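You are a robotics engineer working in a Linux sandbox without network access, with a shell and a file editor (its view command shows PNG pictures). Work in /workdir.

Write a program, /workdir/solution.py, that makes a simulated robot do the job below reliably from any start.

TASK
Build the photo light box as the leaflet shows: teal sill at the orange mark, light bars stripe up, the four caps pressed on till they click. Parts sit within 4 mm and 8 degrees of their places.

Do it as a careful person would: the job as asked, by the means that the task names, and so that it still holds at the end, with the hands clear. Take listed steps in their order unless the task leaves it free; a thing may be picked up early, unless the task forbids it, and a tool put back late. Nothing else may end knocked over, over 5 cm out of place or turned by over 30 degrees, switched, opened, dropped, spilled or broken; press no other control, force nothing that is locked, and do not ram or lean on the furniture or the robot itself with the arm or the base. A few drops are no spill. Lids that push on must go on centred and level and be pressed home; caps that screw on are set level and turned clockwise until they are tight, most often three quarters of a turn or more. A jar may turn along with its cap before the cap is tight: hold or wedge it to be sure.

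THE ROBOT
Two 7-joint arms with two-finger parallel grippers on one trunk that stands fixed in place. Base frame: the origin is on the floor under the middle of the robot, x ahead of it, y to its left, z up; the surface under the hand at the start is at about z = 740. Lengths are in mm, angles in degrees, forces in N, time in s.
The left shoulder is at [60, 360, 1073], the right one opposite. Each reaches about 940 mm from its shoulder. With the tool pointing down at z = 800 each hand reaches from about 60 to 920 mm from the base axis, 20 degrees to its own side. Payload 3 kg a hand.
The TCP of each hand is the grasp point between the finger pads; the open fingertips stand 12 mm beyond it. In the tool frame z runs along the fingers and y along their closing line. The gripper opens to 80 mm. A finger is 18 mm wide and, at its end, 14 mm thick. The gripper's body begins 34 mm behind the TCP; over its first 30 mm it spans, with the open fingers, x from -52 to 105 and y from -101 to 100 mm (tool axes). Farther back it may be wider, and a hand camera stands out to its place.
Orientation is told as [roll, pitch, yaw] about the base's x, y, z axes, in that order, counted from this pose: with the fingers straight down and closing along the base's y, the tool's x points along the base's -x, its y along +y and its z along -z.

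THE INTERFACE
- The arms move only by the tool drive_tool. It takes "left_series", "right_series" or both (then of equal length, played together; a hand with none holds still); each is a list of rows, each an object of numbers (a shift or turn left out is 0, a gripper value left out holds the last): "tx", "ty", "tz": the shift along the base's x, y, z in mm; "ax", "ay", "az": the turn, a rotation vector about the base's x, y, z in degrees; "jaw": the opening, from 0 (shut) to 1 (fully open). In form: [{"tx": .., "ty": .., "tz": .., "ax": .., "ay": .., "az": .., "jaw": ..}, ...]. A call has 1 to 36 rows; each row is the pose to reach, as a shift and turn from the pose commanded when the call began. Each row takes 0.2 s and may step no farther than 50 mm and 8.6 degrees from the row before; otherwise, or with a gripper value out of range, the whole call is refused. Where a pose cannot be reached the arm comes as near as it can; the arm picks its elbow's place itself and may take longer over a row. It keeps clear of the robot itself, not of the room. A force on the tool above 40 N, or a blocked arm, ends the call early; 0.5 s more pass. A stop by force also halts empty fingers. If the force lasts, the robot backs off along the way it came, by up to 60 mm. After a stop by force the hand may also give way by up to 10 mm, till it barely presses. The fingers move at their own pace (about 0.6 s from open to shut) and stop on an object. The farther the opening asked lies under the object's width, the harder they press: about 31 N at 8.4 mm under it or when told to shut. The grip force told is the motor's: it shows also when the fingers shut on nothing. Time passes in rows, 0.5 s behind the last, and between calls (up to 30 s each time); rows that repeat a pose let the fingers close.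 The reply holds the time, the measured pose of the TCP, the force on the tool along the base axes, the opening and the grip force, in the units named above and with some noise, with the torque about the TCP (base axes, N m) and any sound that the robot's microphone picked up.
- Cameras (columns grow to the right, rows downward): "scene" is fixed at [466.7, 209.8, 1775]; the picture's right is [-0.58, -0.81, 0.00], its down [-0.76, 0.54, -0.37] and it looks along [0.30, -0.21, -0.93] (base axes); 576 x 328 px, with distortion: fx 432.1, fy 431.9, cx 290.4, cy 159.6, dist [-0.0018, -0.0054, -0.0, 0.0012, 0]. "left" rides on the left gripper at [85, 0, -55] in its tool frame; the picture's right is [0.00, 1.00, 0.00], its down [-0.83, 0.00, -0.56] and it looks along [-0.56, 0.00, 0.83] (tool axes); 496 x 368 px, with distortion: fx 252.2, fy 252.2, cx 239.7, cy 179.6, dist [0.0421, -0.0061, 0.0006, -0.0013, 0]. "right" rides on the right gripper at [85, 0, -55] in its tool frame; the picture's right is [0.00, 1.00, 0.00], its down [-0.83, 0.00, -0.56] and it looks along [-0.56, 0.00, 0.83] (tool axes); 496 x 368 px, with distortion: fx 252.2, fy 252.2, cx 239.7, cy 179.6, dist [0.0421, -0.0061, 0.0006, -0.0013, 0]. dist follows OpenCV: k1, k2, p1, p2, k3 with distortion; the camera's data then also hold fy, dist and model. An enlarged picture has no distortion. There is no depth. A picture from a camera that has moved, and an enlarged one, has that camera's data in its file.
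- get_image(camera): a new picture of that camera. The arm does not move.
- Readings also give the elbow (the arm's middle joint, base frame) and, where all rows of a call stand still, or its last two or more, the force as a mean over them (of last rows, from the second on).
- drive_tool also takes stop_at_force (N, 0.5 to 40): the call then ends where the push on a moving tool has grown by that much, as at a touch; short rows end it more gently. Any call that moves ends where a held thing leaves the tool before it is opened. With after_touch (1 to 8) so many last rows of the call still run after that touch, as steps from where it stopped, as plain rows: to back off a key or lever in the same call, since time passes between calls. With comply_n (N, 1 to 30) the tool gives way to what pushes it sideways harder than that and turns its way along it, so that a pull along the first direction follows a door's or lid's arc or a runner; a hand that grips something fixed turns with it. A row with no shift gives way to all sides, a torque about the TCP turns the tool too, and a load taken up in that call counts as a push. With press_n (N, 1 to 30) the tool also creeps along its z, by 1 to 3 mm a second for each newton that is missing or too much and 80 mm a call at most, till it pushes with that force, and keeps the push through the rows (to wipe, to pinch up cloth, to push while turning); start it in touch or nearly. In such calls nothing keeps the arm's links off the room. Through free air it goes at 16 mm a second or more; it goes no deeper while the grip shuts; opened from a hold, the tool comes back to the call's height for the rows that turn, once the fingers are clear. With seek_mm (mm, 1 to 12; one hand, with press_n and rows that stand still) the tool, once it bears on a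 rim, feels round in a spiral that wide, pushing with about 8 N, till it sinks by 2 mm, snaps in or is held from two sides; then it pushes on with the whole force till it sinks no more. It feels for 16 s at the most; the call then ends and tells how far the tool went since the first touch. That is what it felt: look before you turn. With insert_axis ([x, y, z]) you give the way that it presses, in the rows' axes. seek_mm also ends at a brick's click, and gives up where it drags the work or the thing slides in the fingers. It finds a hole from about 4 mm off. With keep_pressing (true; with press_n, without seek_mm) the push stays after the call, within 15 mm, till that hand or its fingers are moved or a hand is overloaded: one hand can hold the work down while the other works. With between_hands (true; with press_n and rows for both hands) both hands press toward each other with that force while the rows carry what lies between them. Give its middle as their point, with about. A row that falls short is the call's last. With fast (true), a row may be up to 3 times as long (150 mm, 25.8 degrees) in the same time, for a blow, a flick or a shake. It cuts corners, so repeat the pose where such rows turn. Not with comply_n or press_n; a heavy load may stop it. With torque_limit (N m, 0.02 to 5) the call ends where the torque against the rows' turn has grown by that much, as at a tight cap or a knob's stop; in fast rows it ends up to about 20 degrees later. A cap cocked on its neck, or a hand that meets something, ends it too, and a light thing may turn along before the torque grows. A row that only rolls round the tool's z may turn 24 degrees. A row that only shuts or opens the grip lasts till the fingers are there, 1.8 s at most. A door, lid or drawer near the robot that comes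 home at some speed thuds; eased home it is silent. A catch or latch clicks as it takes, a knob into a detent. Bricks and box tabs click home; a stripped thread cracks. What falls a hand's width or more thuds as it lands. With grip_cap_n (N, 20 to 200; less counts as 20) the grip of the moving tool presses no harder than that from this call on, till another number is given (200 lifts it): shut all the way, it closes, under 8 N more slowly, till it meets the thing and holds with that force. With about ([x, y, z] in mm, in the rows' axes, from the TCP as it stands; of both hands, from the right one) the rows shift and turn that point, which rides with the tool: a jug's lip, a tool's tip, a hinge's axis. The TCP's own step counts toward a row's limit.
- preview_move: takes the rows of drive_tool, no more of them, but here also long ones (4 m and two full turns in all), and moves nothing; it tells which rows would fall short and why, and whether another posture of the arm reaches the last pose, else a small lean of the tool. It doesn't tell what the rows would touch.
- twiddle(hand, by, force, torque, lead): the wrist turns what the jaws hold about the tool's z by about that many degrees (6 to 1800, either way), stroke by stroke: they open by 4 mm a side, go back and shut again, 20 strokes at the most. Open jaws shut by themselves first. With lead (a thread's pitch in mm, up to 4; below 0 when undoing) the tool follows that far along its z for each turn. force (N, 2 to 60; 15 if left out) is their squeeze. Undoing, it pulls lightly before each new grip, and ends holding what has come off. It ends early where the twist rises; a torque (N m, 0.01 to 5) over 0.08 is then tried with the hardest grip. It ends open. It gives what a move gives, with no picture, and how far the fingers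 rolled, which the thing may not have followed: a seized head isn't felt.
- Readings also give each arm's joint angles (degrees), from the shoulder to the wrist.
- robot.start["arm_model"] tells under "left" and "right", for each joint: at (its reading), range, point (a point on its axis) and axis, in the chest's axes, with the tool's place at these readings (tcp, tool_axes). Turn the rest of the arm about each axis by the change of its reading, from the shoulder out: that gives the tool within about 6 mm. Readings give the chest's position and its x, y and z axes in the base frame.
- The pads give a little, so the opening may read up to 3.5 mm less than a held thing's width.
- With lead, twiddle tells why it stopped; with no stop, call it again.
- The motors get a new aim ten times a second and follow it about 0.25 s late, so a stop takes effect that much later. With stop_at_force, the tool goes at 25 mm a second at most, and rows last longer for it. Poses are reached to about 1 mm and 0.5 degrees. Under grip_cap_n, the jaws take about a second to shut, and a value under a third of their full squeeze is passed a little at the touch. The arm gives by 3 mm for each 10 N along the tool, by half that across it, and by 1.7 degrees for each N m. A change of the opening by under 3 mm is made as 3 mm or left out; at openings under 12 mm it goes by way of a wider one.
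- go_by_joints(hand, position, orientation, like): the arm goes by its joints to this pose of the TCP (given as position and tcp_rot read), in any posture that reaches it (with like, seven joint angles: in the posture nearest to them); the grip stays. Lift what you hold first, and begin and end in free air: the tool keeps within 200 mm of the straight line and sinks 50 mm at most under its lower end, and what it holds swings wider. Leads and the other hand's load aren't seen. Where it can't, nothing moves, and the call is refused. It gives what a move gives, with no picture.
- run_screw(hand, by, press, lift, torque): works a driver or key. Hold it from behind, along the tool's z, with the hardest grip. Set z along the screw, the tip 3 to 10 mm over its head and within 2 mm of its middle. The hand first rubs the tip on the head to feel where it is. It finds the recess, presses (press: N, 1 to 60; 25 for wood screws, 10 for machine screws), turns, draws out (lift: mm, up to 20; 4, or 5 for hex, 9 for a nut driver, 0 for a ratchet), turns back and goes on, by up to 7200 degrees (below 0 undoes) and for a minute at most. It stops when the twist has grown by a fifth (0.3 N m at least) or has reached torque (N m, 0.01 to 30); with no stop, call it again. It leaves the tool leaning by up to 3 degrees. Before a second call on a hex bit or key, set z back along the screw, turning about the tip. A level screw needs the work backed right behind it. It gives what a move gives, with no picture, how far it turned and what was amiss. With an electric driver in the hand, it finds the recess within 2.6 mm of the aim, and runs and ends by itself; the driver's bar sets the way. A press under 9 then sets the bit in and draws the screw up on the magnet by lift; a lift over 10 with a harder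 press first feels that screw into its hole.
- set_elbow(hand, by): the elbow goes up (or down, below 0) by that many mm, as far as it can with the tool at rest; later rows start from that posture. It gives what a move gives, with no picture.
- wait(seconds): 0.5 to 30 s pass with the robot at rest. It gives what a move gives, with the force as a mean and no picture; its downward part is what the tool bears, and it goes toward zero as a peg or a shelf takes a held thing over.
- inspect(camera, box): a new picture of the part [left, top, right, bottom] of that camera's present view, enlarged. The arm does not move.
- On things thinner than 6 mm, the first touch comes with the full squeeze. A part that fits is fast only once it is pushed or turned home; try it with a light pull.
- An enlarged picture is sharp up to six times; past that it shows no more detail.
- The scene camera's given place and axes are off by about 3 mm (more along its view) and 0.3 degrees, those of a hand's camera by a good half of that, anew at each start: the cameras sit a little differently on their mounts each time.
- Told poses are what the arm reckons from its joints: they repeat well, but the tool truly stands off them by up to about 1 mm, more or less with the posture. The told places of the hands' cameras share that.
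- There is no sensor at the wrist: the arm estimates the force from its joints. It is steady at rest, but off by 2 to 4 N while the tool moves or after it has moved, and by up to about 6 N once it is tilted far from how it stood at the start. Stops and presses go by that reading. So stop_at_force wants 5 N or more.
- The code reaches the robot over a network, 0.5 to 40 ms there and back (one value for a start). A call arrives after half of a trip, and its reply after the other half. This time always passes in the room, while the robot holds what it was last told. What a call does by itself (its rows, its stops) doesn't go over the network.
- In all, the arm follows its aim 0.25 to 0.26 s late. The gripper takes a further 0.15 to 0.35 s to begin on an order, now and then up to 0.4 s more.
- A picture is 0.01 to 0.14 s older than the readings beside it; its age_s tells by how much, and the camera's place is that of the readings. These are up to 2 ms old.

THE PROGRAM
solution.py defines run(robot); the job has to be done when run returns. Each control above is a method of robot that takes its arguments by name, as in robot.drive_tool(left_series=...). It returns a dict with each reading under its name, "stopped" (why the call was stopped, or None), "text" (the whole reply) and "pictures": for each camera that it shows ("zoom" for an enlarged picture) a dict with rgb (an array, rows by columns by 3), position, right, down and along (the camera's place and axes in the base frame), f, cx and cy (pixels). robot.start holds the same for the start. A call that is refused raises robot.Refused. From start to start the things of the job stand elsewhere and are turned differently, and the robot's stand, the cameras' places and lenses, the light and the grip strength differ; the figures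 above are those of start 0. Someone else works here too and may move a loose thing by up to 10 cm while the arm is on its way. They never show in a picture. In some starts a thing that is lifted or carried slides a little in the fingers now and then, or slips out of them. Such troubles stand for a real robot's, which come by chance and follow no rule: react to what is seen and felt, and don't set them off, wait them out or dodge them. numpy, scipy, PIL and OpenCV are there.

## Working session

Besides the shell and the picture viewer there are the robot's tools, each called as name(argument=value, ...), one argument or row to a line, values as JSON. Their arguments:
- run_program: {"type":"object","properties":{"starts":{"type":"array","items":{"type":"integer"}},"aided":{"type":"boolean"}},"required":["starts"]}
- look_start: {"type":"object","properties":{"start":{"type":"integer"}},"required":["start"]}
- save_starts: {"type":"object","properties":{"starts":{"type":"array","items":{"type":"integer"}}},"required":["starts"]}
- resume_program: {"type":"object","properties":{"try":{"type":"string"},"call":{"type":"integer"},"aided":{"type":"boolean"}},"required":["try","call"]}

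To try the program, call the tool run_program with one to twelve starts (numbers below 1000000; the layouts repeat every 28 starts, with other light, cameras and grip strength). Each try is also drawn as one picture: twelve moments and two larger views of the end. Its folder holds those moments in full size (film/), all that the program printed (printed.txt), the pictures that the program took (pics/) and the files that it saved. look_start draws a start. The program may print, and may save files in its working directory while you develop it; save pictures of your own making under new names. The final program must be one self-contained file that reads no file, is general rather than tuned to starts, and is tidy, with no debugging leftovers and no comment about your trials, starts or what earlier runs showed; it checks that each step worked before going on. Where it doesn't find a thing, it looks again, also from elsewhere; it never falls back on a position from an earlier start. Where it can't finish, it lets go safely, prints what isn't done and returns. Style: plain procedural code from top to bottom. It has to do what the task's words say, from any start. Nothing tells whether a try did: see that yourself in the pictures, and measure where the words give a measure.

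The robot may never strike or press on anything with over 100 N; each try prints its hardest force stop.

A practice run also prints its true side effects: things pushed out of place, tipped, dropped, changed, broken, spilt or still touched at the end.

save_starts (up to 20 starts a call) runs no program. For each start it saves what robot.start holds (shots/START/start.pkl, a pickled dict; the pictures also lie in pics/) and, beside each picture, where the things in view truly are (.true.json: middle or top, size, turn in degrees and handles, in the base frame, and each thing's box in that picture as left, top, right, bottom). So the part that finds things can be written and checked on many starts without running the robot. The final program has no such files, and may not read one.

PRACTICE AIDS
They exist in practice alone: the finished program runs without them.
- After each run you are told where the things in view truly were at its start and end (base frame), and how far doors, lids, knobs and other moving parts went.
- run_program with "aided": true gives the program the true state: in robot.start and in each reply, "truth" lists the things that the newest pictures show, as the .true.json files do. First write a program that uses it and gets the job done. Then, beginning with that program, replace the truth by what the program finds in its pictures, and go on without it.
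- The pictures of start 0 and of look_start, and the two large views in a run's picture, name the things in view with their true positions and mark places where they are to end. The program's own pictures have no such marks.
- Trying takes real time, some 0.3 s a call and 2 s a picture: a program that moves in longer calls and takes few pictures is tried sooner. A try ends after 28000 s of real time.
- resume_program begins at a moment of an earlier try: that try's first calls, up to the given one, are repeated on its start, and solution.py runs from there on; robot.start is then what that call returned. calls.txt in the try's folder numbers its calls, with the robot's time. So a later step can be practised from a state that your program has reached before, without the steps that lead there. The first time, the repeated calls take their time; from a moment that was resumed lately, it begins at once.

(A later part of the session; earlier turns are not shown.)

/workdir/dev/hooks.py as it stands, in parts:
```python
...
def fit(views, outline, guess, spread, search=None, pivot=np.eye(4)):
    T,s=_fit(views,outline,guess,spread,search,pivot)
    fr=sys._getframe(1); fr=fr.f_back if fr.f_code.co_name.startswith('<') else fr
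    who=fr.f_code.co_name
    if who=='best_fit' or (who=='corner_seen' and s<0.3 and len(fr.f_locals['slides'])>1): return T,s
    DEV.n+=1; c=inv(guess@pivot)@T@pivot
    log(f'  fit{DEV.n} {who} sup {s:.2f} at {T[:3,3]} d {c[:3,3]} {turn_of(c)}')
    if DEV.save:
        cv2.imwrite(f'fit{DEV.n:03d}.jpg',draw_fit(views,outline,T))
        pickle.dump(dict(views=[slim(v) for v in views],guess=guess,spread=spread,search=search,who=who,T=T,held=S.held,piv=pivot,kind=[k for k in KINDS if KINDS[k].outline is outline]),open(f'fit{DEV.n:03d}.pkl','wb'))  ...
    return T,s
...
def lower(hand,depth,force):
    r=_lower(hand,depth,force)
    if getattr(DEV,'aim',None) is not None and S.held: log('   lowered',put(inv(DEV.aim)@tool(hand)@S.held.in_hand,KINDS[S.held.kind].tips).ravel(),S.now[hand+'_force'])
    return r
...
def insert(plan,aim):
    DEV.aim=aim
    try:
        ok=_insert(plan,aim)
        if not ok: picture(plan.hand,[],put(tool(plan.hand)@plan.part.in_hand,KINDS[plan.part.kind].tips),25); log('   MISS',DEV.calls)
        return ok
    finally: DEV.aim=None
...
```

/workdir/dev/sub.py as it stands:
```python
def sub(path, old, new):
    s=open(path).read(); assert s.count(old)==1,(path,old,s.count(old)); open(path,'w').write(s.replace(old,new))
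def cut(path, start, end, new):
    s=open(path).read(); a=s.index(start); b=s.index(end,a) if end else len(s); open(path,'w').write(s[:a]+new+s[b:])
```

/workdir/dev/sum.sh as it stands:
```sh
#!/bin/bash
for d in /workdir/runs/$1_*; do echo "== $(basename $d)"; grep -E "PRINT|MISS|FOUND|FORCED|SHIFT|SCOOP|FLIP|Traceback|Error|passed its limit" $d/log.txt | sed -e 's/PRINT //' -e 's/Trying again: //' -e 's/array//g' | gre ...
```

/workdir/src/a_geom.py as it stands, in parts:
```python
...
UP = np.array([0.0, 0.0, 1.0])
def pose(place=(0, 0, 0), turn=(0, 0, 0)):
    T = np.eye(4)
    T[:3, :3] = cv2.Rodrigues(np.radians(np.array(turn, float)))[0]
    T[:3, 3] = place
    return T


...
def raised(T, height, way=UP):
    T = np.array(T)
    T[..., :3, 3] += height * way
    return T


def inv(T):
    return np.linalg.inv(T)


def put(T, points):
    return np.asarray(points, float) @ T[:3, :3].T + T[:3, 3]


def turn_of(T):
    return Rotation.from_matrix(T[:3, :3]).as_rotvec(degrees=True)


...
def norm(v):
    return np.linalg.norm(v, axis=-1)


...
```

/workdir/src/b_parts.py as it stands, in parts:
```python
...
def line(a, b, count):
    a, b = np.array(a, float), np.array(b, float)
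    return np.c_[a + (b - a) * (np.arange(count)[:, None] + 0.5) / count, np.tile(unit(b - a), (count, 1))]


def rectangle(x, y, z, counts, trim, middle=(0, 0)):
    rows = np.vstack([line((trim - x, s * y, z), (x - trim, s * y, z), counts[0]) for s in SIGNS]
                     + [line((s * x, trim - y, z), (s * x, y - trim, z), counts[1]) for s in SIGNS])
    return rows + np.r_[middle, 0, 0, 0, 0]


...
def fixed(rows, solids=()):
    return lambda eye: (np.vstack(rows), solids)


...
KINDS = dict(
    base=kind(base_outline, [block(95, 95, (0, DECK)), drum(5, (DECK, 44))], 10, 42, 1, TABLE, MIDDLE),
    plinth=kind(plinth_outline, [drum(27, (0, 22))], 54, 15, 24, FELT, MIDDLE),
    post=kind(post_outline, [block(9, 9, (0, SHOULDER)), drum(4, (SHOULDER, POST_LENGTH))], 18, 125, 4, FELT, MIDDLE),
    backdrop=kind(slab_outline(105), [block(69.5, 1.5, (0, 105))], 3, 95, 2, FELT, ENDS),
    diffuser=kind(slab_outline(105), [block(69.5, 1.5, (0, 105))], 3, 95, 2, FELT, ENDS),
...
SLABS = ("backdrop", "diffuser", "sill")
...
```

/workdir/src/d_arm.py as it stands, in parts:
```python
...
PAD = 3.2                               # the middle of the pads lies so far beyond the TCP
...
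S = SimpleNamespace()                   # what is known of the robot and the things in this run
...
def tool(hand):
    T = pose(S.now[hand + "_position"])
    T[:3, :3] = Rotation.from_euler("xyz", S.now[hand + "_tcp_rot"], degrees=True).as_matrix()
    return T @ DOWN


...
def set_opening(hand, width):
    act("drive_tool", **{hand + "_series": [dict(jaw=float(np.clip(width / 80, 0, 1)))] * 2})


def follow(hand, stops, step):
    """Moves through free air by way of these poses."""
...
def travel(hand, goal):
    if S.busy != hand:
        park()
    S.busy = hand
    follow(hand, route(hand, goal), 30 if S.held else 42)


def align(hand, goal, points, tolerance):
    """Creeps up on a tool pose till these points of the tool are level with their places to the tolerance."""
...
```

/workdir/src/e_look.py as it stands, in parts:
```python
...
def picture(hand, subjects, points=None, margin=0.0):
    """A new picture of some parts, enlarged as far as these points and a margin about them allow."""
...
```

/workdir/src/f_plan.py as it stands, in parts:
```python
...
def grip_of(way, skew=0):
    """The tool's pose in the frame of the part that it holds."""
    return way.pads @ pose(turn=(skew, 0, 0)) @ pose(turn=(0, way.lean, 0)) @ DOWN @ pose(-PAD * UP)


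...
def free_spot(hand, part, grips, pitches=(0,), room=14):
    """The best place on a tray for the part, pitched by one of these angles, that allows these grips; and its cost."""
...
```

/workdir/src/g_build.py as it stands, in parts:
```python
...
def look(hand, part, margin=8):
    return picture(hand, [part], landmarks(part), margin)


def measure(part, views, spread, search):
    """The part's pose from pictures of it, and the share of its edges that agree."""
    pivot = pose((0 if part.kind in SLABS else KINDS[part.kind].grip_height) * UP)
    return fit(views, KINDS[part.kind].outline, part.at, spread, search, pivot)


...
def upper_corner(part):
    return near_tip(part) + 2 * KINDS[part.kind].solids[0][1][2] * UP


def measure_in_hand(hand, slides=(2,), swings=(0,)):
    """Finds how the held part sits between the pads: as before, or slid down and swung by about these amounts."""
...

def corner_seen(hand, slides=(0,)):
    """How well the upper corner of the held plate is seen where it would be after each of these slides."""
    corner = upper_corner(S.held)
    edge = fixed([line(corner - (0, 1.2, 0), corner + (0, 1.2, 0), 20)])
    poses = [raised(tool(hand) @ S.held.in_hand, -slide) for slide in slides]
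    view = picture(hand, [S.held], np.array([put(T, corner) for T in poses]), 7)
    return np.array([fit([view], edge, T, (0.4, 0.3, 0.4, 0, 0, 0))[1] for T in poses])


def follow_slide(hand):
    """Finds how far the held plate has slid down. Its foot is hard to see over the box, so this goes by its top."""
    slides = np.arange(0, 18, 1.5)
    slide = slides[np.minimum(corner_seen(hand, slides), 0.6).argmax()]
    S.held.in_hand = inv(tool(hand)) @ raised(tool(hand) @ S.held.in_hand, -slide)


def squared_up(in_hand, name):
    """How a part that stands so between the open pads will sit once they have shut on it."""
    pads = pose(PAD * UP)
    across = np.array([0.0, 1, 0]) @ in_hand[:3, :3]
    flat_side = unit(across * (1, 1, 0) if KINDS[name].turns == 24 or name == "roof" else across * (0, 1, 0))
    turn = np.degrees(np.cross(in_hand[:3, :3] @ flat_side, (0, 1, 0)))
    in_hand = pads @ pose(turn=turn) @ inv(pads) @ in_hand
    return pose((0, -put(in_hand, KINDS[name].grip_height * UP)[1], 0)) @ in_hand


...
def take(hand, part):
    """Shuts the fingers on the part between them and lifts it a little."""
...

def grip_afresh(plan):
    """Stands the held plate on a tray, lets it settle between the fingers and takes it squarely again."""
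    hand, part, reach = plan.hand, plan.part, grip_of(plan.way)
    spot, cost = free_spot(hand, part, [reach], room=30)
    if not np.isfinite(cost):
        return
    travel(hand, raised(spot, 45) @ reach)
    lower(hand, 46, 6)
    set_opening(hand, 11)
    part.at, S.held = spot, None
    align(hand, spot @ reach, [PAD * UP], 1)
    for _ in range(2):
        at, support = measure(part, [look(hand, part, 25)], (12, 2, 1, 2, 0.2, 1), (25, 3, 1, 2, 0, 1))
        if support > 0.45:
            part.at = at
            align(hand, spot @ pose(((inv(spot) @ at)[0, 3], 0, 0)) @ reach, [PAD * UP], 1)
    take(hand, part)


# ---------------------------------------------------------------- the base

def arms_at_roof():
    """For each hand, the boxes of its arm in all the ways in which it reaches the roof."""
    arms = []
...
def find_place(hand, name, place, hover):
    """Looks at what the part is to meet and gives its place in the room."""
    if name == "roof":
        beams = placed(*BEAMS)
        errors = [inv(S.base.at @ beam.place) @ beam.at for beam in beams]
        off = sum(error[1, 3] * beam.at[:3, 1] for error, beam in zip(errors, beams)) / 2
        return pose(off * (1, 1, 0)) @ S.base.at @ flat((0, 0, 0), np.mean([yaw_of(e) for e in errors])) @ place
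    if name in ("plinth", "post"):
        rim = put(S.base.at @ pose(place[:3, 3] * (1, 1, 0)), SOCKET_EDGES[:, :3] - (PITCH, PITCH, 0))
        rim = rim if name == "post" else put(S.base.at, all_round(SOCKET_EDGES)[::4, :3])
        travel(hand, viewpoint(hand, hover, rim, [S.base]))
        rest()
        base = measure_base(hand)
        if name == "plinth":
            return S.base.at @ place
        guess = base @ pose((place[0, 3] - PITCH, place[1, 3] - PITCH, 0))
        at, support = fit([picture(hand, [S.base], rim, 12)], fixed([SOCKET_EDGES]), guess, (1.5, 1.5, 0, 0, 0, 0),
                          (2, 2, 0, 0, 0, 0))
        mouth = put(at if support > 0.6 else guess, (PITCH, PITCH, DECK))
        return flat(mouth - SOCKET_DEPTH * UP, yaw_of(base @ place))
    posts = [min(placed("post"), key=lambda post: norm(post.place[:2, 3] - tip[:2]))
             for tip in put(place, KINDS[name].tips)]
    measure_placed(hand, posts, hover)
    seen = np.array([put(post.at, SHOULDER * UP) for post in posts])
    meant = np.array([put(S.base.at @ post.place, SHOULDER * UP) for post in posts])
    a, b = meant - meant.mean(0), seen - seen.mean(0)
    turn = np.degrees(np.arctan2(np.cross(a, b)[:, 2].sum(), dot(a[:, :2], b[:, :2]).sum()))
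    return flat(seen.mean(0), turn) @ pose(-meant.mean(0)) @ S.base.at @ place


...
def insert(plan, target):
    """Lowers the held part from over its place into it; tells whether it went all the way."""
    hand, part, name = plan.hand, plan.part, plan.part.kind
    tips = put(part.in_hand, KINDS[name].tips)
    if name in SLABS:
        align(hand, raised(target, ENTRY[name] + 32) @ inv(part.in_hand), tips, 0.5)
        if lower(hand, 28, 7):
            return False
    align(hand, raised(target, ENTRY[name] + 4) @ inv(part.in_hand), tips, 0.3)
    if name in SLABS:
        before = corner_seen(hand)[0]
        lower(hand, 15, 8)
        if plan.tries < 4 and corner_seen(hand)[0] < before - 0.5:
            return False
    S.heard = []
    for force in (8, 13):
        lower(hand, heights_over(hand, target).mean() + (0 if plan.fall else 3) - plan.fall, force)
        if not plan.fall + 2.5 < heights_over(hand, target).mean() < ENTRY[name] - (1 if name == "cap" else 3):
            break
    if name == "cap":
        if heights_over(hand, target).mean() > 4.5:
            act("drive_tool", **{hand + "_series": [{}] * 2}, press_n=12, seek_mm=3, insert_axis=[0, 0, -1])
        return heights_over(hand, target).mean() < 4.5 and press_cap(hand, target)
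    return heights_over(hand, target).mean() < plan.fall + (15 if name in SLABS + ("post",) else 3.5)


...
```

View /workdir/m.png

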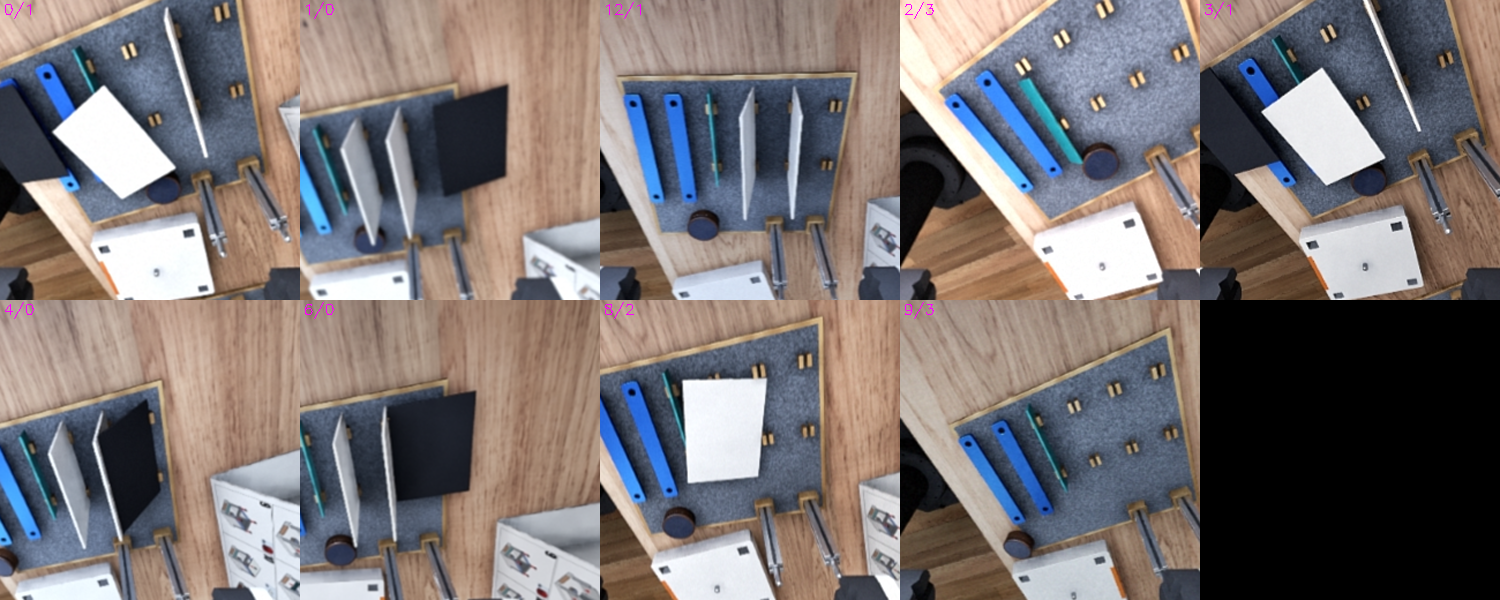

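```bash
cd /workdir && cp -r src dev/src_bak2 && cat > /tmp/e1.py <<'E'
exec(open('/workdir/dev/sub.py').read())
g='/workdir/src/g_build.py'
cut(g,'def corner_seen','def squared_up','''def follow_slide(hand, slides=(0,)):
    """Finds by which of these amounts the held plate has slid down, and tells whether it still hangs level.

    Its foot is hard to see over the box, so this goes by its upper corner or, where that does not show, its upper edge.
    """
    part, corner = S.held, upper_corner(S.held)
    poses = [raised(tool(hand) @ part.in_hand, -slide) for slide in slides]
    view = picture(hand, [part], np.array([put(T, corner) for T in poses]), 7)
    end = fixed([line(corner - (0, 1.2, 0), corner + (0, 1.2, 0), 20)])
    seen = np.minimum([fit([view], end, T, (0.4, 0.3, 0.4, 0, 0, 0))[1] for T in poses], 0.6)
    if seen.max() > 0.45:
        part.in_hand = inv(tool(hand)) @ poses[seen.argmax()]
        return True
    top = fixed([rectangle(69.45, 1.5, corner[2], (100, 20), 0.4)])
    at, support = fit([view], top, poses[0], (0.2, 0.3, 0.2, 0, 10, 0), (0, 0.5, 0, 0, 20, 0),
                      pose(put(inv(part.in_hand), PAD * UP)))
    return support > 0.4 and abs(turn_of(inv(poses[0]) @ at)[1]) < 6


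''')
cut(g,'def grip_afresh','# ---------------------------------------------------------------- the base','''def grip_afresh(plan):
    """Stands the held plate on a tray, lets it settle between the fingers and takes it as planned."""
    hand, part, reach = plan.hand, plan.part, grip_of(plan.way)
    spot, cost = free_spot(hand, part, [reach, inv(part.in_hand)], room=30)
    if not np.isfinite(cost):
        return
    travel(hand, raised(spot, 45) @ inv(part.in_hand))
    lower(hand, 50, 6)
    part.at, S.held = spot, None
    for _ in range(3):
        spot = part.at
        set_opening(hand, 11)
        follow(hand, [spot @ reach], 8)
        align(hand, spot @ reach, [PAD * UP], 1)
        set_opening(hand, 0)
        at, support = measure(part, [look(hand, part, 25)], (12, 1, 1, 0.5, 0.2, 0.5), (25, 1.5, 1, 0, 0, 0))
        part.at = spot @ pose(((inv(spot) @ at)[0, 3] * (support > 0.45), 0, 0))
        if norm((part.at - spot)[:3, 3]) < 3:
            break
    take(hand, part)


''')
sub(g,'''        before = corner_seen(hand)[0]
        lower(hand, 15, 8)
        if plan.tries < 4 and corner_seen(hand)[0] < before - 0.5:
            return False
''','''        lower(hand, 19, 8)
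        if plan.tries < 4 and not follow_slide(hand):
            return False
''')
sub(g,'''    if name in SLABS:
        follow_slide(hand)
    else:
        measure_in_hand(hand, (5, 14) if name == "post" else (2,), (0, -8, 8) if plan.tries else (0,))
    plan.tries += 1
    if not insert(plan, aim):
''','''    if name not in SLABS:
        measure_in_hand(hand, (5, 14) if name == "post" else (2,), (0, -8, 8) if plan.tries else (0,))
    plan.tries += 1
    if not insert(plan, aim):
''')
sub(g,'''    tips = put(part.in_hand, KINDS[name].tips)
    if name in SLABS:
''','''    if name in SLABS and not follow_slide(hand, np.arange(0, 18, 1.5)) and plan.tries < 3:
        return False
    tips = put(part.in_hand, KINDS[name].tips)
    if name in SLABS:
''')
sub(g,'''        return pose(off * (1, 1, 0)) @ S.base.at''','''        off[2] = np.mean([error[2, 3] for error in errors])
        return pose(off) @ S.base.at''')
E
python3 /tmp/e1.py; sed -i "s/who=='corner_seen' and s<0.3/who=='follow_slide' and s<0.3/" dev/hooks.py; awk '/PLAN roof/{p=1} p' runs/022_start33/log.txt | head -40 | cut -c1-150; grep -B12 "PLAN roof" runs/022_start33/log.txt | head -14 | cut -c1-150; for s in 6 29 46; do grep -A9 "PLAN roof" runs/022_start$s/log.txt | grep lowered; grep -B4 "PLAN roof" runs/022_start$s/log.txt | cut -c1-110; done
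```

```text
PLAN roof left 27.1 50 [ 0.    0.   24.13] 0 0
  fit249 measure sup 0.99 at [931.66 205.03 748.02] d [0.42 0.4  0.65] [ 0.07  0.07 -0.03]
  fit250 measure sup 0.86 at [931.64 205.03 747.62] d [-0.02 -0.01 -0.4 ] [ 0.08 -0.07  0.  ]
  fit251 measure sup 0.87 at [931.66 205.03 747.75] d [-0.03 -0.01 -0.27] [ 0.04 -0.08  0.01]
  fit252 measure_in_hand sup 0.80 at [931.76 207.5  777.14] d [0.11 0.03 0.33] [ 0.05 -0.61  0.04]
  fit253 measure_in_hand sup 0.80 at [931.76 207.5  777.23] d [0.08 0.01 2.39] [ 0.03 -0.11  0.05]
  fit254 measure_in_hand sup 0.80 at [691.88 439.6  920.52] d [0.07 0.01 0.11] [ 0.04 -0.06 -0.03]
  fit255 measure_in_hand sup 0.80 at [691.87 439.6  920.59] d [ 0.04 -0.    2.16] [ 0.01  0.45 -0.09]
  STOP 772 stopped in row 15 (left hand): the force on the tool changed by as much as was asked
   lowered [-85.06   0.67   3.81  82.94   0.79   3.56] [-0.8, 0.3, 2.1]
  STOP 773 stopped in row 7 (left hand): the force on the tool changed by as much as was asked
   lowered [-84.39   0.28   3.64  83.61   0.33   3.53] [-1.7, 0.1, 2.1]
   MISS 774
PRINT Trying again: the roof did not go in.
  fit256 measure_in_hand sup 0.79 at [692.55 438.69 920.91] d [-0.1   0.05  0.56] [-0.92 -0.85  0.51]
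  fit257 measure_in_hand sup 0.91 at [692.76 438.65 920.98] d [-0.14  0.03  2.6 ] [-1.1  -0.96  0.22]
  fit258 measure_in_hand sup 0.91 at [692.75 438.64 920.97] d [-0.5   0.03  2.55] [-1.14 -8.95  0.17]
  fit259 measure_in_hand sup 0.91 at [692.76 438.64 920.95] d [0.21 0.03 2.57] [-1.08  7.02  0.29]
  STOP 789 stopped in row 13 (left hand): the force on the tool changed by as much as was asked
   lowered [-84.41   0.7    4.57  83.59   0.2    3.51] [-0.7, 0.4, 2.6]
  STOP 790 stopped in row 8 (left hand): the force on the tool changed by as much as was asked
   lowered [-84.26   0.52   4.95  83.73  -0.06   2.97] [-1.0, 0.6, 2.8]
   MISS 791
PRINT Trying again: the roof did not go in.
  fit260 measure_in_hand sup 0.87 at [690.46 439.47 920.67] d [-0.07  0.04  0.18] [-0.61 -0.79 -0.09]
  fit261 measure_in_hand sup 0.90 at [690.55 439.48 920.47] d [-0.14  0.05  1.96] [-0.68 -0.72 -0.24]
  fit262 measure_in_hand sup 0.90 at [690.54 439.47 920.46] d [-0.41  0.06  1.91] [-0.54 -8.7  -0.43]
  fit263 measure_in_hand sup 0.89 at [690.55 439.48 920.47] d [0.13 0.05 1.96] [-0.83  7.26 -0.06]
  STOP 807 stopped in row 16 (left hand): the force on the tool changed by as much as was asked
   lowered [-84.14  -0.05   4.4   83.86  -0.76   3.2 ] [-1.4, -0.4, 1.1]
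   lowered [-84.65   0.08   1.82  83.34  -0.87   0.4 ] [-1.8, -1.0, 10.4]
  fit264 measure sup 0.97 at [690.74 439.21 881.04] d [0.95 0.76 0.56] [ 0.2  -0.06 -0.74]
== checkpoint roof call 812 t 1114.5
PRINT The light box is built.
  fit243 measure_in_hand sup 0.70 at [586.53 420.81 928.49] d [-0.03  0.07  1.57] [ 0.01 -3.43  0.  ]
  STOP 730 stopped in row 15 (left hand): the force on the tool changed by as much as was asked
   lowered [-0.22 -0.25  2.59] [1.2, -0.2, 2.0]
  STOP 731 stopped in row 6 (left hand): the force on the tool changed by as much as was asked
   lowered [ 0.13 -0.14  2.6 ] [-0.3, 1.6, 2.6]
  TEXT 736 heard: snap
  fit244 measure sup 0.89 at [586.98 421.52 896.82] d [-1.26  0.14  1.35] [-0.02  0.1  -0.  ]
== checkpoint cap call 740 t 1023.3
  fit245 measure sup 0.90 at [753.46 396.37 877.99] d [ 0.31 -0.12  0.09] [-0.25 -0.   -0.04]
  fit246 measure sup 0.83 at [630.56 482.28 877.26] d [-0.01 -0.28 -1.02] [ 0.11 -0.08  0.18]
  fit247 measure sup 0.86 at [735.6  500.77 885.61] d [ 0.47  0.6  -0.3 ] [ 0.05 -0.02 -0.27]
  fit248 measure sup 0.88 at [648.59 377.78 885.89] d [-0.   -0.15 -0.07] [-0.05  0.12  0.1 ]
PLAN roof left 27.1 50 [ 0.    0.   24.13] 0 0
   lowered [-84.34   0.67   0.89  83.66   0.38   1.1 ] [0.0, -0.5, -0.8]
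  fit270 measure sup 0.74 at [707.05  79.92 878.65] d [ 0.13 -0.72  1.67] [-0.64  0.04  0.61]
  fit271 measure sup 0.78 at [685.21 -68.84 879.68] d [-0.   -1.22  2.12] [ 0.04 -0.01  0.48]
  fit272 measure sup 0.89 at [770.3   -5.86 886.41] d [0.11 0.63 0.42] [-0.1   0.03  0.06]
  fit273 measure sup 0.88 at [622.02  16.04 886.77] d [ 0.1  -0.41  0.13] [0.31 0.14 0.21]
PLAN roof right 0.9 -10 [ 0.    0.   21.52] 0 0
   lowered [-84.53   0.01   0.77  83.47  -0.02   0.81] [-2.2, -1.3, 5.8]
  fit234 measure sup 0.92 at [648.25  44.31 875.24] d [-0.04  2.85 -3.05] [-0.15 -0.08  0.28]
  fit235 measure sup 0.85 at [ 615.66 -104.56  877.2 ] d [ 1.    0.4  -1.21] [-0.03 -0.06  0.25]
  fit236 measure sup 0.90 at [703.91 -48.32 886.54] d [-0.22  0.42  0.7 ] [-0.12 -0.08 -0.02]
  fit237 measure sup 0.90 at [558.42 -14.94 886.53] d [ 0.31 -0.    0.62] [ 0.15 -0.15  0.22]
PLAN roof right 0.1 0 [ 0.  0. 20.] 0 0
   lowered [-83.74   0.07  -0.25  84.26  -0.65  -1.05] [-1.0, 0.4, 6.5]
  fit273 measure sup 0.86 at [683.64 -57.8  877.27] d [-0.95 -0.3  -0.92] [ 0.05 -0.03  0.18]
  fit274 measure sup 0.93 at [667.94  91.84 877.63] d [-0.    0.12 -0.54] [-0.74  0.04  0.04]
  fit275 measure sup 0.88 at [749.64  25.85 885.45] d [0.11 0.87 1.42] [-0.15 -0.04 -0.04]
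  fit276 measure sup 0.89 at [600.66   8.6  885.  ] d [ 0.11  0.21 -0.2 ] [ 0.35 -0.1   0.11]
PLAN roof right 1.6 -10 [ 0.    0.   21.52] 0 0
```

```bash
cd /workdir && cat > /tmp/e1.py <<'E'
exec(open('/workdir/dev/sub.py').read())
g='/workdir/src/g_build.py'
sub(g,'''        off[2] = np.mean([error[2, 3] for error in errors])
        return pose(off) @ S.base.at''','''        return pose(off * (1, 1, 0)) @ S.base.at''')
sub(g,'''(15 if name in SLABS + ("post",) else 3.5)''','''(15 if name in SLABS + ("post",) else 2.5 if name == "roof" else 4)''')
E
python3 /tmp/e1.py; cat dev/lost_test.py dev/lostview.py; ls runs/*/lost_*.pkl | wc -l; bash dev/sum.sh 021
```

```text
import sys,glob,pickle,time
exec(open('/workdir/dev/drops.py').read().split("if __name__=='__main__':\n  rows")[0])
run,kinds=sys.argv[1],sys.argv[2].split(',')
ims=[]
def wire(im,v,T,k,col):
    c=project(v,corners(moved(T,KINDS[k].solids[:1])))
    for i in range(8):
        for b in(1,2,4):
            if not i&b: cv2.line(im,tuple((c[i]*16).astype(int)),tuple((c[i|b]*16).astype(int)),col,1,cv2.LINE_AA,4)
for f in sorted(glob.glob(f'/workdir/runs/{run}_*/drop_*.pkl')):
    d=pickle.load(open(f,'rb')); k=d['kind']
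    if k not in kinds: continue
    vars(S).update(d['S']); S.back=put(inv(S.bench),corners([s for n,t in S.trays.items() for s in moved(t,[block(TRAYS[n]['x'],TRAYS[n]['y'],0)])]))[:,0].max()
    # parts dropped earlier in that run are known where they lie
    views=[dict(v,image=v['image'].astype(np.float32),opening=80) for v in d['views']]
    part=SimpleNamespace(kind=k,at=d['lost'],place=None); [setattr(p,'lost',False) for p in S.parts]
    for g in glob.glob(f.split('drop_')[0]+'drop_*.pkl'):
        if int(g.split('_')[-2])<int(f.split('_')[-2]):
            e=pickle.load(open(g,'rb')); c=truth_of(e); c=[t for t in c if all(norm(t['centre']-put(p.at,CZ[p.kind]*UP))>9 for p in S.parts)]
            if c:
                t=c[0]; big=t['tilt']>45
                at=flat(t['centre'],t['yaw'])@pose(turn=(90*big*(e['kind']!='post'),90*big*(e['kind']=='post'),0))@pose(-CZ[e['kind']]*UP); add_part(e['kind'],at)
    t0=time.time(); Ts=[T for c,m in MARKS.get(k,[(k,KINDS[k].solids[0])]) for T in rough_poses(part,views,d['lost'][:3,3],130,c,m)]; t1=time.time(); fs=[best_fit(part,views,T) for T in Ts]; T=max(fs,key=lambda f:f[1])[0]; dt=t1-t0; print(f'{time.time()-t1:.1f}',[round(float(f[1]),2) for f in fs],end=' ')
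    c=put(T,CZ[k]*UP); cs=[t for t in d['truth'] if t['name']==NAME[k]]
    mid=put(T,KINDS[k].solids[0][0][:3,3]); c2=2*mid-c
    t=min(cs,key=lambda t:min(norm(t['centre']-c),norm(t['centre']-c2))) if cs else dict(centre=np.zeros(3),tilt=0)
    e=c-t['centre']
    print(k,f.split('/')[-2][4:],f.split('_')[-2],f'{dt:.1f}s err',e,'tilt',round(np.degrees(np.arccos(abs(T[2,2])))),t['tilt'],flush=True)
    v=views[0]; im=v['image'].astype(np.uint8).copy(); [wire(im,v,U,k,(255,255,0)) for U in Ts]; wire(im,v,T,k,(0,255,0)); ev=evidence(v,part,k); ev=norm(ev)*2-0.5 if ev.ndim==3 else ev
    both=[cv2.getRectSubPix(i,(220,220),tuple(map(float,project(v,np.r_[d['lost'][:2,3],760][None])[0]))) for i in(im,cv2.cvtColor(np.clip(ev*127+128,0,255).astype(np.uint8),cv2.COLOR_GRAY2RGB))]
    cv2.putText(both[0],f.split('/')[-2][9:]+'/'+f.split('_')[-2],(3,14),0,0.5,(255,0,255),1); ims.append(np.hstack(both))
while len(ims)%3: ims.append(0*ims[0])
cv2.imwrite('/workdir/'+(sys.argv[3] if len(sys.argv)>3 else 'm.png'),np.vstack([np.hstack(ims[i:i+3]) for i in range(0,len(ims),3)])[...,::-1])
exec(open('/workdir/dev/errs.py').read().split('def truths')[0])
def load(f):
    d=pickle.load(open(f,'rb')); st,part=pickle.loads(d['before']); vars(S).update(st)
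    d['looks']=[(a,[[dict(v,image=v['image'].astype(np.float32)) for v in vs] for vs in r]) for a,r in d['looks']]
    c=[]
    for t in d['truth']:
        if t['name']==NAME[part.kind] and all(norm(np.subtract(t['centre'],o['centre']))>3 for o in c): c.append(t)
    d['true']=[t for t in c if all(norm(t['centre']-put(p.at,CZ[p.kind]*UP))>9 for p in S.parts if p is not part and p.kind==part.kind)]
    return d,part
if __name__=='__main__':
    rows=[]
    for f in sys.argv[1:]:
        d,part=load(f); print(f,part.at[:3,3],[(t['centre'],t['yaw'],t['tilt']) for t in d['true']],None if d['found'] is None else d['found'][:3,3],len(d['looks']))
        rows.append(np.hstack([cv2.resize(v['image'].astype(np.uint8),(496,368)) for v in d['looks'][0][1][0]]))
    cv2.imwrite('/workdir/m.png',np.vstack(rows)[...,::-1])
131
== 021_start0
FORCED DROP plinth 10 81
FOUND plinth [719.19 118.24 758.18] tilt 180 54s ('err', ([-1.81,  0.24, -0.82]), 0)
SHIFT plinth left 43.2 180 [0. 0. 8.] 0 0
FOUND plinth [722.88 166.12 758.42] tilt 180 85s ('err', ([-1.12,  0.12, -0.58]), 0)
SHIFT plinth left 5.8 -135 [-6.36  0.    4.64] 0 0
FOUND plinth [712.09 151.6  775.43] tilt 90 227s ('err', ([-0.91,  0.6 ,  0.43]), 90)
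SHIFT plinth left 5.5 -45 [-2.12  0.   13.12] 0 0
FOUND plinth [719.   145.11 758.19] tilt 180 87s ('err', ([-2.  ,  0.11, -0.81]), 0)
SHIFT plinth left 6.2 -135 [-8.49  0.    2.51] 0 0
FOUND plinth [644.29 138.51 775.74] tilt 90 172s ('err', ([-1.71, -0.49,  0.74]), 90)
SHIFT plinth left 33.4 -90 [-3.  0. 11.] 0 0
again the plinth does not stay upright
FOUND plinth [632.96 125.16 775.09] tilt 90 82s ('err', ([-2.04,  0.16,  0.09]), 90)
SHIFT plinth left 7.3 -45 [-4.24  0.   15.24] 0 0
FOUND plinth [695.25 145.18 758.32] tilt 179 74s ('err', ([-1.75,  0.18, -0.68]), 0)
SHIFT plinth left 5.8 -135 [-8.49  0.    2.51] 0 0
FOUND plinth [644.75 153.   776.34] tilt 90 164s ('err', ([-1.25, -0.  ,  1.34]), 90)
SHIFT plinth left 33.1 -90 [-3.  0. 11.] 0 0
FOUND plinth [630.31 146.36 775.85] tilt 89 75s ('err', ([-1.69,  0.36,  0.85]), 90)
SHIFT plinth left 6.8 -45 [-4.24  0.   15.24] 0 0
FOUND plinth [695.57 145.73 758.39] tilt 180 84s ('err', ([-1.43, -0.27, -0.61]), 0)
SHIFT plinth left 6.0 -135 [-8.49  0.    2.51] 0 0
again the plinth does not stay upright
FOUND plinth [644.29 150.33 775.84] tilt 90 56s ('err', ([-1.71,  0.33,  0.84]), 90)
SHIFT plinth left 33.0 -90 [-3.  0. 11.] 0 0
FOUND plinth [641.61 148.24 775.09] tilt 86 71s ('err', ([-1.39,  0.24,  0.09]), 86)
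SHIFT plinth left 5.3 -45 [-2.12  0.   13.12] 0 0
FOUND plinth [696.03 145.35 758.68] tilt 180 56s ('err', ([-1.97,  0.35, -0.32]), 0)
SHIFT plinth left 5.9 -135 [-8.49  0.    2.51] 0 0
FOUND plinth [644.33 153.24 775.29] tilt 90 52s ('err', ([-1.67,  0.24,  0.29]), 90)
SHIFT plinth left 33.2 -90 [-3.  0. 11.] 0 0
FOUND plinth [634.78 147.   775.27] tilt 90 45s ('err', ([-1.22,  0.  ,  0.27]), 90)
SHIFT plinth left 7.1 -45 [-4.24  0.   15.24] 0 0
again the plinth does not stay upright
GAVE UP plinth the plinth does not stay upright
FORCED DROP post 4 785
FOUND post [781.58  -3.66 749.1 ] tilt 90 74s ('err', ([-1.42,  0.34,  0.1 ]), 90)
FORCED DROP post 14 829
FOUND post [752.24  -9.63 851.99] tilt 0 56s ('err', ([-0.76,  1.37,  0.99]), 0)
again no hand can bring the post to its place
FOUND post [781.1   23.35 749.07] tilt 90 73s ('err', ([-1.9 , 27.35,  0.07]), 90)
again no hand can bring the post to its place
FOUND post [781.1   -4.81 750.14] tilt 90 134s ('err', ([-1.9 , -0.81,  1.14]), 90)
again no hand can bring the post to its place
FOUND post [781.15  23.7  749.49] tilt 90 72s ('err', ([-1.85, 27.7 ,  0.49]), 90)
again no hand can bring the post to its place
GAVE UP post no hand can bring the post to its place
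== 021_start1
FORCED DROP post 1 110
FOUND post [715.98  32.53 825.75] tilt 0 149s ('err', ([-0.02,  0.53,  0.75]), 0)
FORCED DROP post 9 179
FOUND post [ 698.96 -150.79  819.84] tilt 0 139s ('err', ([-2.04, -0.79,  0.84]), 0)
FORCED DROP post 4 250
again the post was not found
FOUND post [ 884.5  -257.15  781.49] tilt 79 125s ('err', ([-14.5 ,  -0.15,  -2.51]), 79)
SHIFT post right 40.1 -90 [-6.  0. 70.] 0 0
FOUND post [635.24 107.74 757.93] tilt 90 132s ('err', ([ 0.24, -0.26,  0.93]), 90)
SHIFT post left 7.6 65 [  8.16   0.   128.8 ] 0 0
FOUND post [707.43  99.71 827.81] tilt 0 117s ('err', ([ 0.43, -0.29,  0.81]), 0)
FORCED DROP post 8 517
FOUND post [730.09 105.37 769.7 ] tilt 103 98s ('err', ([0.09, 0.37, 0.7 ]), 103)
SHIFT post left 42.4 90 [ 12.   0. 115.] 0 0
FOUND post [749.52 160.87 757.94] tilt 90 85s ('err', ([27.52, -3.13,  0.94]), 90)
again no hand can bring the post to its place
FOUND post [721.91 163.85 757.7 ] tilt 90 61s ('err', ([-0.09, -0.15,  0.7 ]), 90)
SHIFT post left 9.8 -45 [ -6.36   0.   131.36] 0 0
FOUND post [757.18 159.75 827.85] tilt 0 69s ('err', ([0.18, 0.75, 0.85]), 0)
   MISS 737
again the diffuser did not go in
   MISS 749
again the diffuser did not go in
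   MISS 773
again the diffuser did not go in
   MISS 795
again the diffuser did not go in
GAVE UP diffuser the diffuser did not go in
== 021_start10
FORCED DROP post 1 116
   MISS 120
again the post did not go in
   MISS 133
again the post did not go in
   MISS 148
again the post did not go in
   MISS 166
again the post did not go in
GAVE UP post the post did not go in
== 021_start2
FORCED DROP plinth 11 92
FOUND plinth [695.56  71.05 760.53] tilt 0 51s ('err', ([0.56, 0.05, 1.53]), 0)
FORCED DROP post 7 173
FOUND post [ 824.99 -134.29  749.46] tilt 90 166s ('err', ([0.99, 0.71, 0.46]), 90)
again no hand can bring the post to its place
FOUND post [ 826.58 -161.67  749.68] tilt 90 167s ('err', ([  2.58, -26.67,   0.68]), 90)
SHIFT post right 10.4 -65 [ -8.16   0.   128.8 ] 0 0
FOUND post [ 761.34 -176.76  751.82] tilt 89 335s ('err', ([0.34, 0.24, 0.82]), 89)
SHIFT post right 45.5 -65 [ -8.16   0.   118.8 ] 0 0
FOUND post [687.39  80.63 757.21] tilt 90 189s ('err', ([ 0.39, -0.37,  0.21]), 90)
SHIFT post left 8.5 65 [ 10.88   0.   130.07] 0 0
FOUND post [747.62  63.39 827.81] tilt 0 139s ('err', ([0.62, 0.39, 0.81]), 0)
FORCED DROP rail 7 610
FOUND rail [598.41 202.33 760.5 ] tilt 1 38s ('err', ([0.41, 0.33, 0.5 ]), 0)
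FORCED DROP rail 10 653
FOUND rail [652.06 206.78 760.49] tilt 1 37s ('err', ([ 1.06, -0.22,  0.49]), 0)
FORCED DROP bar 12 749
FOUND bar [ 600.61 -369.21  761.38] tilt 1 54s ('err', ([0.61, 0.79, 0.38]), 0)
FORCED DROP bar 6 821
FOUND bar [ 649.25 -381.23  761.51] tilt 1 43s ('err', ([1.25, 0.77, 0.51]), 0)
again the cap is not where it was
FOUND cap [ 830.25 -294.69  755.76] tilt 1 39s ('err', ([1.25, 0.31, 0.76]), 0)
FORCED DROP cap 4 924
FOUND cap [ 718.02 -461.13  756.03] tilt 1 42s ('err', ([-110.98, -166.13,    1.03]), 0)
FORCED DROP cap 3 963
FOUND cap [ 724.29 -378.44  756.39] tilt 1 36s ('err', ([-104.71,  -83.44,    1.39]), 0)
FORCED DROP cap 8 1063
FOUND cap [ 760.26 -304.87  755.76] tilt 1 38s ('err', ([-68.74,  -9.87,   0.76]), 0)
FORCED DROP cap 14 1129
FOUND cap [ 805.24 -266.14  756.37] tilt 0 64s ('err', ([1.24, 0.86, 1.37]), 0)
FORCED DROP roof 10 1226
FOUND roof [ 818.28 -412.54  761.86] tilt 0 16s ('err', ([1.28, 0.46, 0.86]), 0)
END
== 021_start3
FORCED DROP plinth 9 93
FOUND plinth [672.16  43.95 773.41] tilt 35 206s ('err', ([ 1.16, -0.05,  1.41]), 35)
FORCED DROP post 9 208
FOUND post [ 741.09 -157.3   821.2 ] tilt 0 558s ('err', ([-0.91,  0.7 ,  2.2 ]), 0)
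FORCED DROP post 4 351
FOUND post [ 766.69 -142.49  749.45] tilt 90 133s ('err', ([-0.31,  1.51,  0.45]), 90)
SHIFT post right 41.2 90 [ 6.  0. 70.] 0 0
FOUND post [666.92  96.97 756.52] tilt 90 151s ('err', ([-0.08, -1.03, -0.48]), 90)
SHIFT post left 9.3 65 [ 10.88   0.   130.07] 0 0
FOUND post [667.32  96.4  756.85] tilt 90 142s ('err', ([ 0.32, -0.6 , -0.15]), 90)
SHIFT post left 8.8 65 [  8.16   0.   128.8 ] 0 0
FOUND post [724.38 100.64 827.82] tilt 0 140s ('err', ([ 0.38, -0.36,  0.82]), 0)
FORCED DROP post 2 518
== 021_start5
FORCED DROP plinth 9 68
FOUND plinth [502.04 493.2  758.69] tilt 179 39s ('err', ([ 0.04, -0.8 , -0.31]), 0)
SHIFT plinth left 5.9 -135 [-6.36  0.    4.64] 0 0
FOUND plinth [433.41 452.18 775.05] tilt 89 193s ('err', ([-1.59, -1.82,  0.05]), 90)
SHIFT plinth left 7.2 -45 [-2.12  0.   13.12] 0 0
FOUND plinth [436.99 445.41 759.54] tilt 180 78s ('err', ([-0.01, -0.59,  0.54]), 180)
SHIFT plinth left 5.1 -135 [-6.36  0.    4.64] 0 0
FOUND plinth [437.76 446.08 775.8 ] tilt 90 64s ('err', ([-0.24, -0.92,  0.8 ]), 90)
SHIFT plinth left 6.6 -45 [-2.12  0.   13.12] 0 0
FOUND plinth [435.   443.08 758.33] tilt 180 91s ('err', ([ 0.  , -0.92, -0.67]), 0)
SHIFT plinth left 5.7 -135 [-6.36  0.    4.64] 0 0
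again the plinth does not stay upright
FOUND plinth [444.96 441.06 775.27] tilt 90 228s ('err', ([ 0.96, -0.94,  0.27]), 90)
SHIFT plinth left 33.5 -90 [-3.  0. 11.] 0 0
FOUND plinth [443.45 420.87 775.14] tilt 90 79s ('err', ([ 0.45, -1.13,  0.14]), 90)
SHIFT plinth left 7.2 -45 [-2.12  0.   13.12] 0 0
      2 again the left arm was stopped: stopped in row 2 (left hand): the arm was blocked; the commanded pose is now the measured one
GAVE UP plinth the left arm was stopped: stopped in row 2 (left hand): the arm was blocked; the commanded pose is now the measured
FORCED DROP post 5 462
FOUND post [694.06 522.39 781.39] tilt 90 171s ('err', ([ 0.06, -0.61,  0.39]), 90)
SHIFT post left 41.4 -90 [-9.  0. 70.] 0 0
FOUND post [478.19 430.14 757.31] tilt 90 165s ('err', ([ 0.19, -0.86,  0.31]), 90)
SHIFT post left 9.0 -65 [ -8.16   0.   128.8 ] 0 0
again the post is not where it was
FOUND post [477.92 430.15 757.79] tilt 90 134s ('err', ([-0.08, -0.85,  0.79]), 90)
SHIFT post left 8.5 -65 [ -8.16   0.   128.8 ] 0 0
again the post is not where it was
FOUND post [478.15 429.92 757.12] tilt 90 127s ('err', ([ 0.15, -1.08,  0.12]), 90)
SHIFT post left 9.0 -65 [ -8.16   0.   128.8 ] 0 0
again the post is not where it was
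GAVE UP post the post is not where it was
== 021_start6
FORCED DROP plinth 1 98
FOUND plinth [697.11  30.75 787.27] tilt 165 37s ('err', ([ 0.11,  1.75, -2.73]), 16)
SHIFT plinth right 4.1 -135 [-2.12  0.    8.88] 0 0
FOUND plinth [684.87 158.78 773.84] tilt 90 92s ('err', ([-1.13,  1.78, -1.16]), 90)
SHIFT plinth left 7.9 -45 [-6.36  0.   17.36] 0 0
FOUND plinth [743.68 165.89 756.73] tilt 180 66s ('err', ([-0.32,  1.89, -2.27]), 0)
SHIFT plinth left 7.3 -135 [-8.49  0.    2.51] 0 0
FOUND plinth [668.02 167.02 773.66] tilt 90 84s ('err', ([-0.98,  2.02, -1.34]), 90)
SHIFT plinth left 33.9 -90 [-6.  0. 11.] 0 0
FOUND plinth [659.01 148.38 774.24] tilt 90 76s ('err', ([-0.99,  2.38, -0.76]), 90)
SHIFT plinth left 8.2 -45 [-6.36  0.   17.36] 0 0
again the plinth does not stay upright
FOUND plinth [743.93 165.89 756.82] tilt 180 86s ('err', ([-0.07,  1.89, -2.18]), 0)
SHIFT plinth left 7.2 -135 [-8.49  0.    2.51] 0 0
      2 again the plinth was not found
GAVE UP plinth the plinth was not found
FORCED DROP post 1 550
FOUND post [782.85  68.39 824.31] tilt 0 124s ('err', ([-0.15,  2.39, -0.69]), 0)
FORCED DROP post 8 642
FOUND post [893.96 137.81 826.1 ] tilt 1 118s ('err', ([-0.04,  1.81, -0.9 ]), 0)
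   MISS 694
again the post did not go in
   MISS 711
again the post did not go in
FORCED DROP post 5 742
FOUND post [ 876.38 -188.06  827.61] tilt 0 88s ('err', ([ 0.38, -0.06,  0.61]), 0)
FORCED DROP rail 9 940
FOUND rail [642.52 296.83 765.87] tilt 90 28s ('err', ([-1.48,  1.83, -1.13]), 90)
again no hand can bring the rail to its place
FOUND rail [642.57 297.34 766.46] tilt 90 26s ('err', ([-1.43,  2.34, -0.54]), 90)
again no hand can bring the rail to its place
FOUND rail [642.63 297.35 766.67] tilt 90 26s ('err', ([-1.37,  2.35, -0.33]), 90)
again no hand can bring the rail to its place
FOUND rail [642.53 297.36 766.31] tilt 90 27s ('err', ([-1.47,  2.36, -0.69]), 90)
again no hand can bring the rail to its place
GAVE UP rail no hand can bring the rail to its place
== 021_start8
again the base is not where it was
FORCED DROP post 2 120
FOUND post [ 816.79 -201.21  827.8 ] tilt 0 171s ('err', ([0.79, 0.79, 0.8 ]), 0)
FORCED DROP post 2 218
FOUND post [ 886.79 -197.98  827.77] tilt 0 132s ('err', ([0.79, 1.02, 0.77]), 0)
FORCED DROP post 14 287
FOUND post [823.34  18.08 748.88] tilt 90 151s ('err', ([ 0.34,  1.08, -0.12]), 90)
again no hand can bring the post to its place
FOUND post [823.61  17.7  748.1 ] tilt 90 190s ('err', ([ 0.61,  0.7 , -0.9 ]), 90)
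again no hand can bring the post to its place
FOUND post [823.38  17.68 748.86] tilt 90 174s ('err', ([ 0.38,  0.68, -0.14]), 90)
again no hand can bring the post to its place
GAVE UP post no hand can bring the post to its place
```

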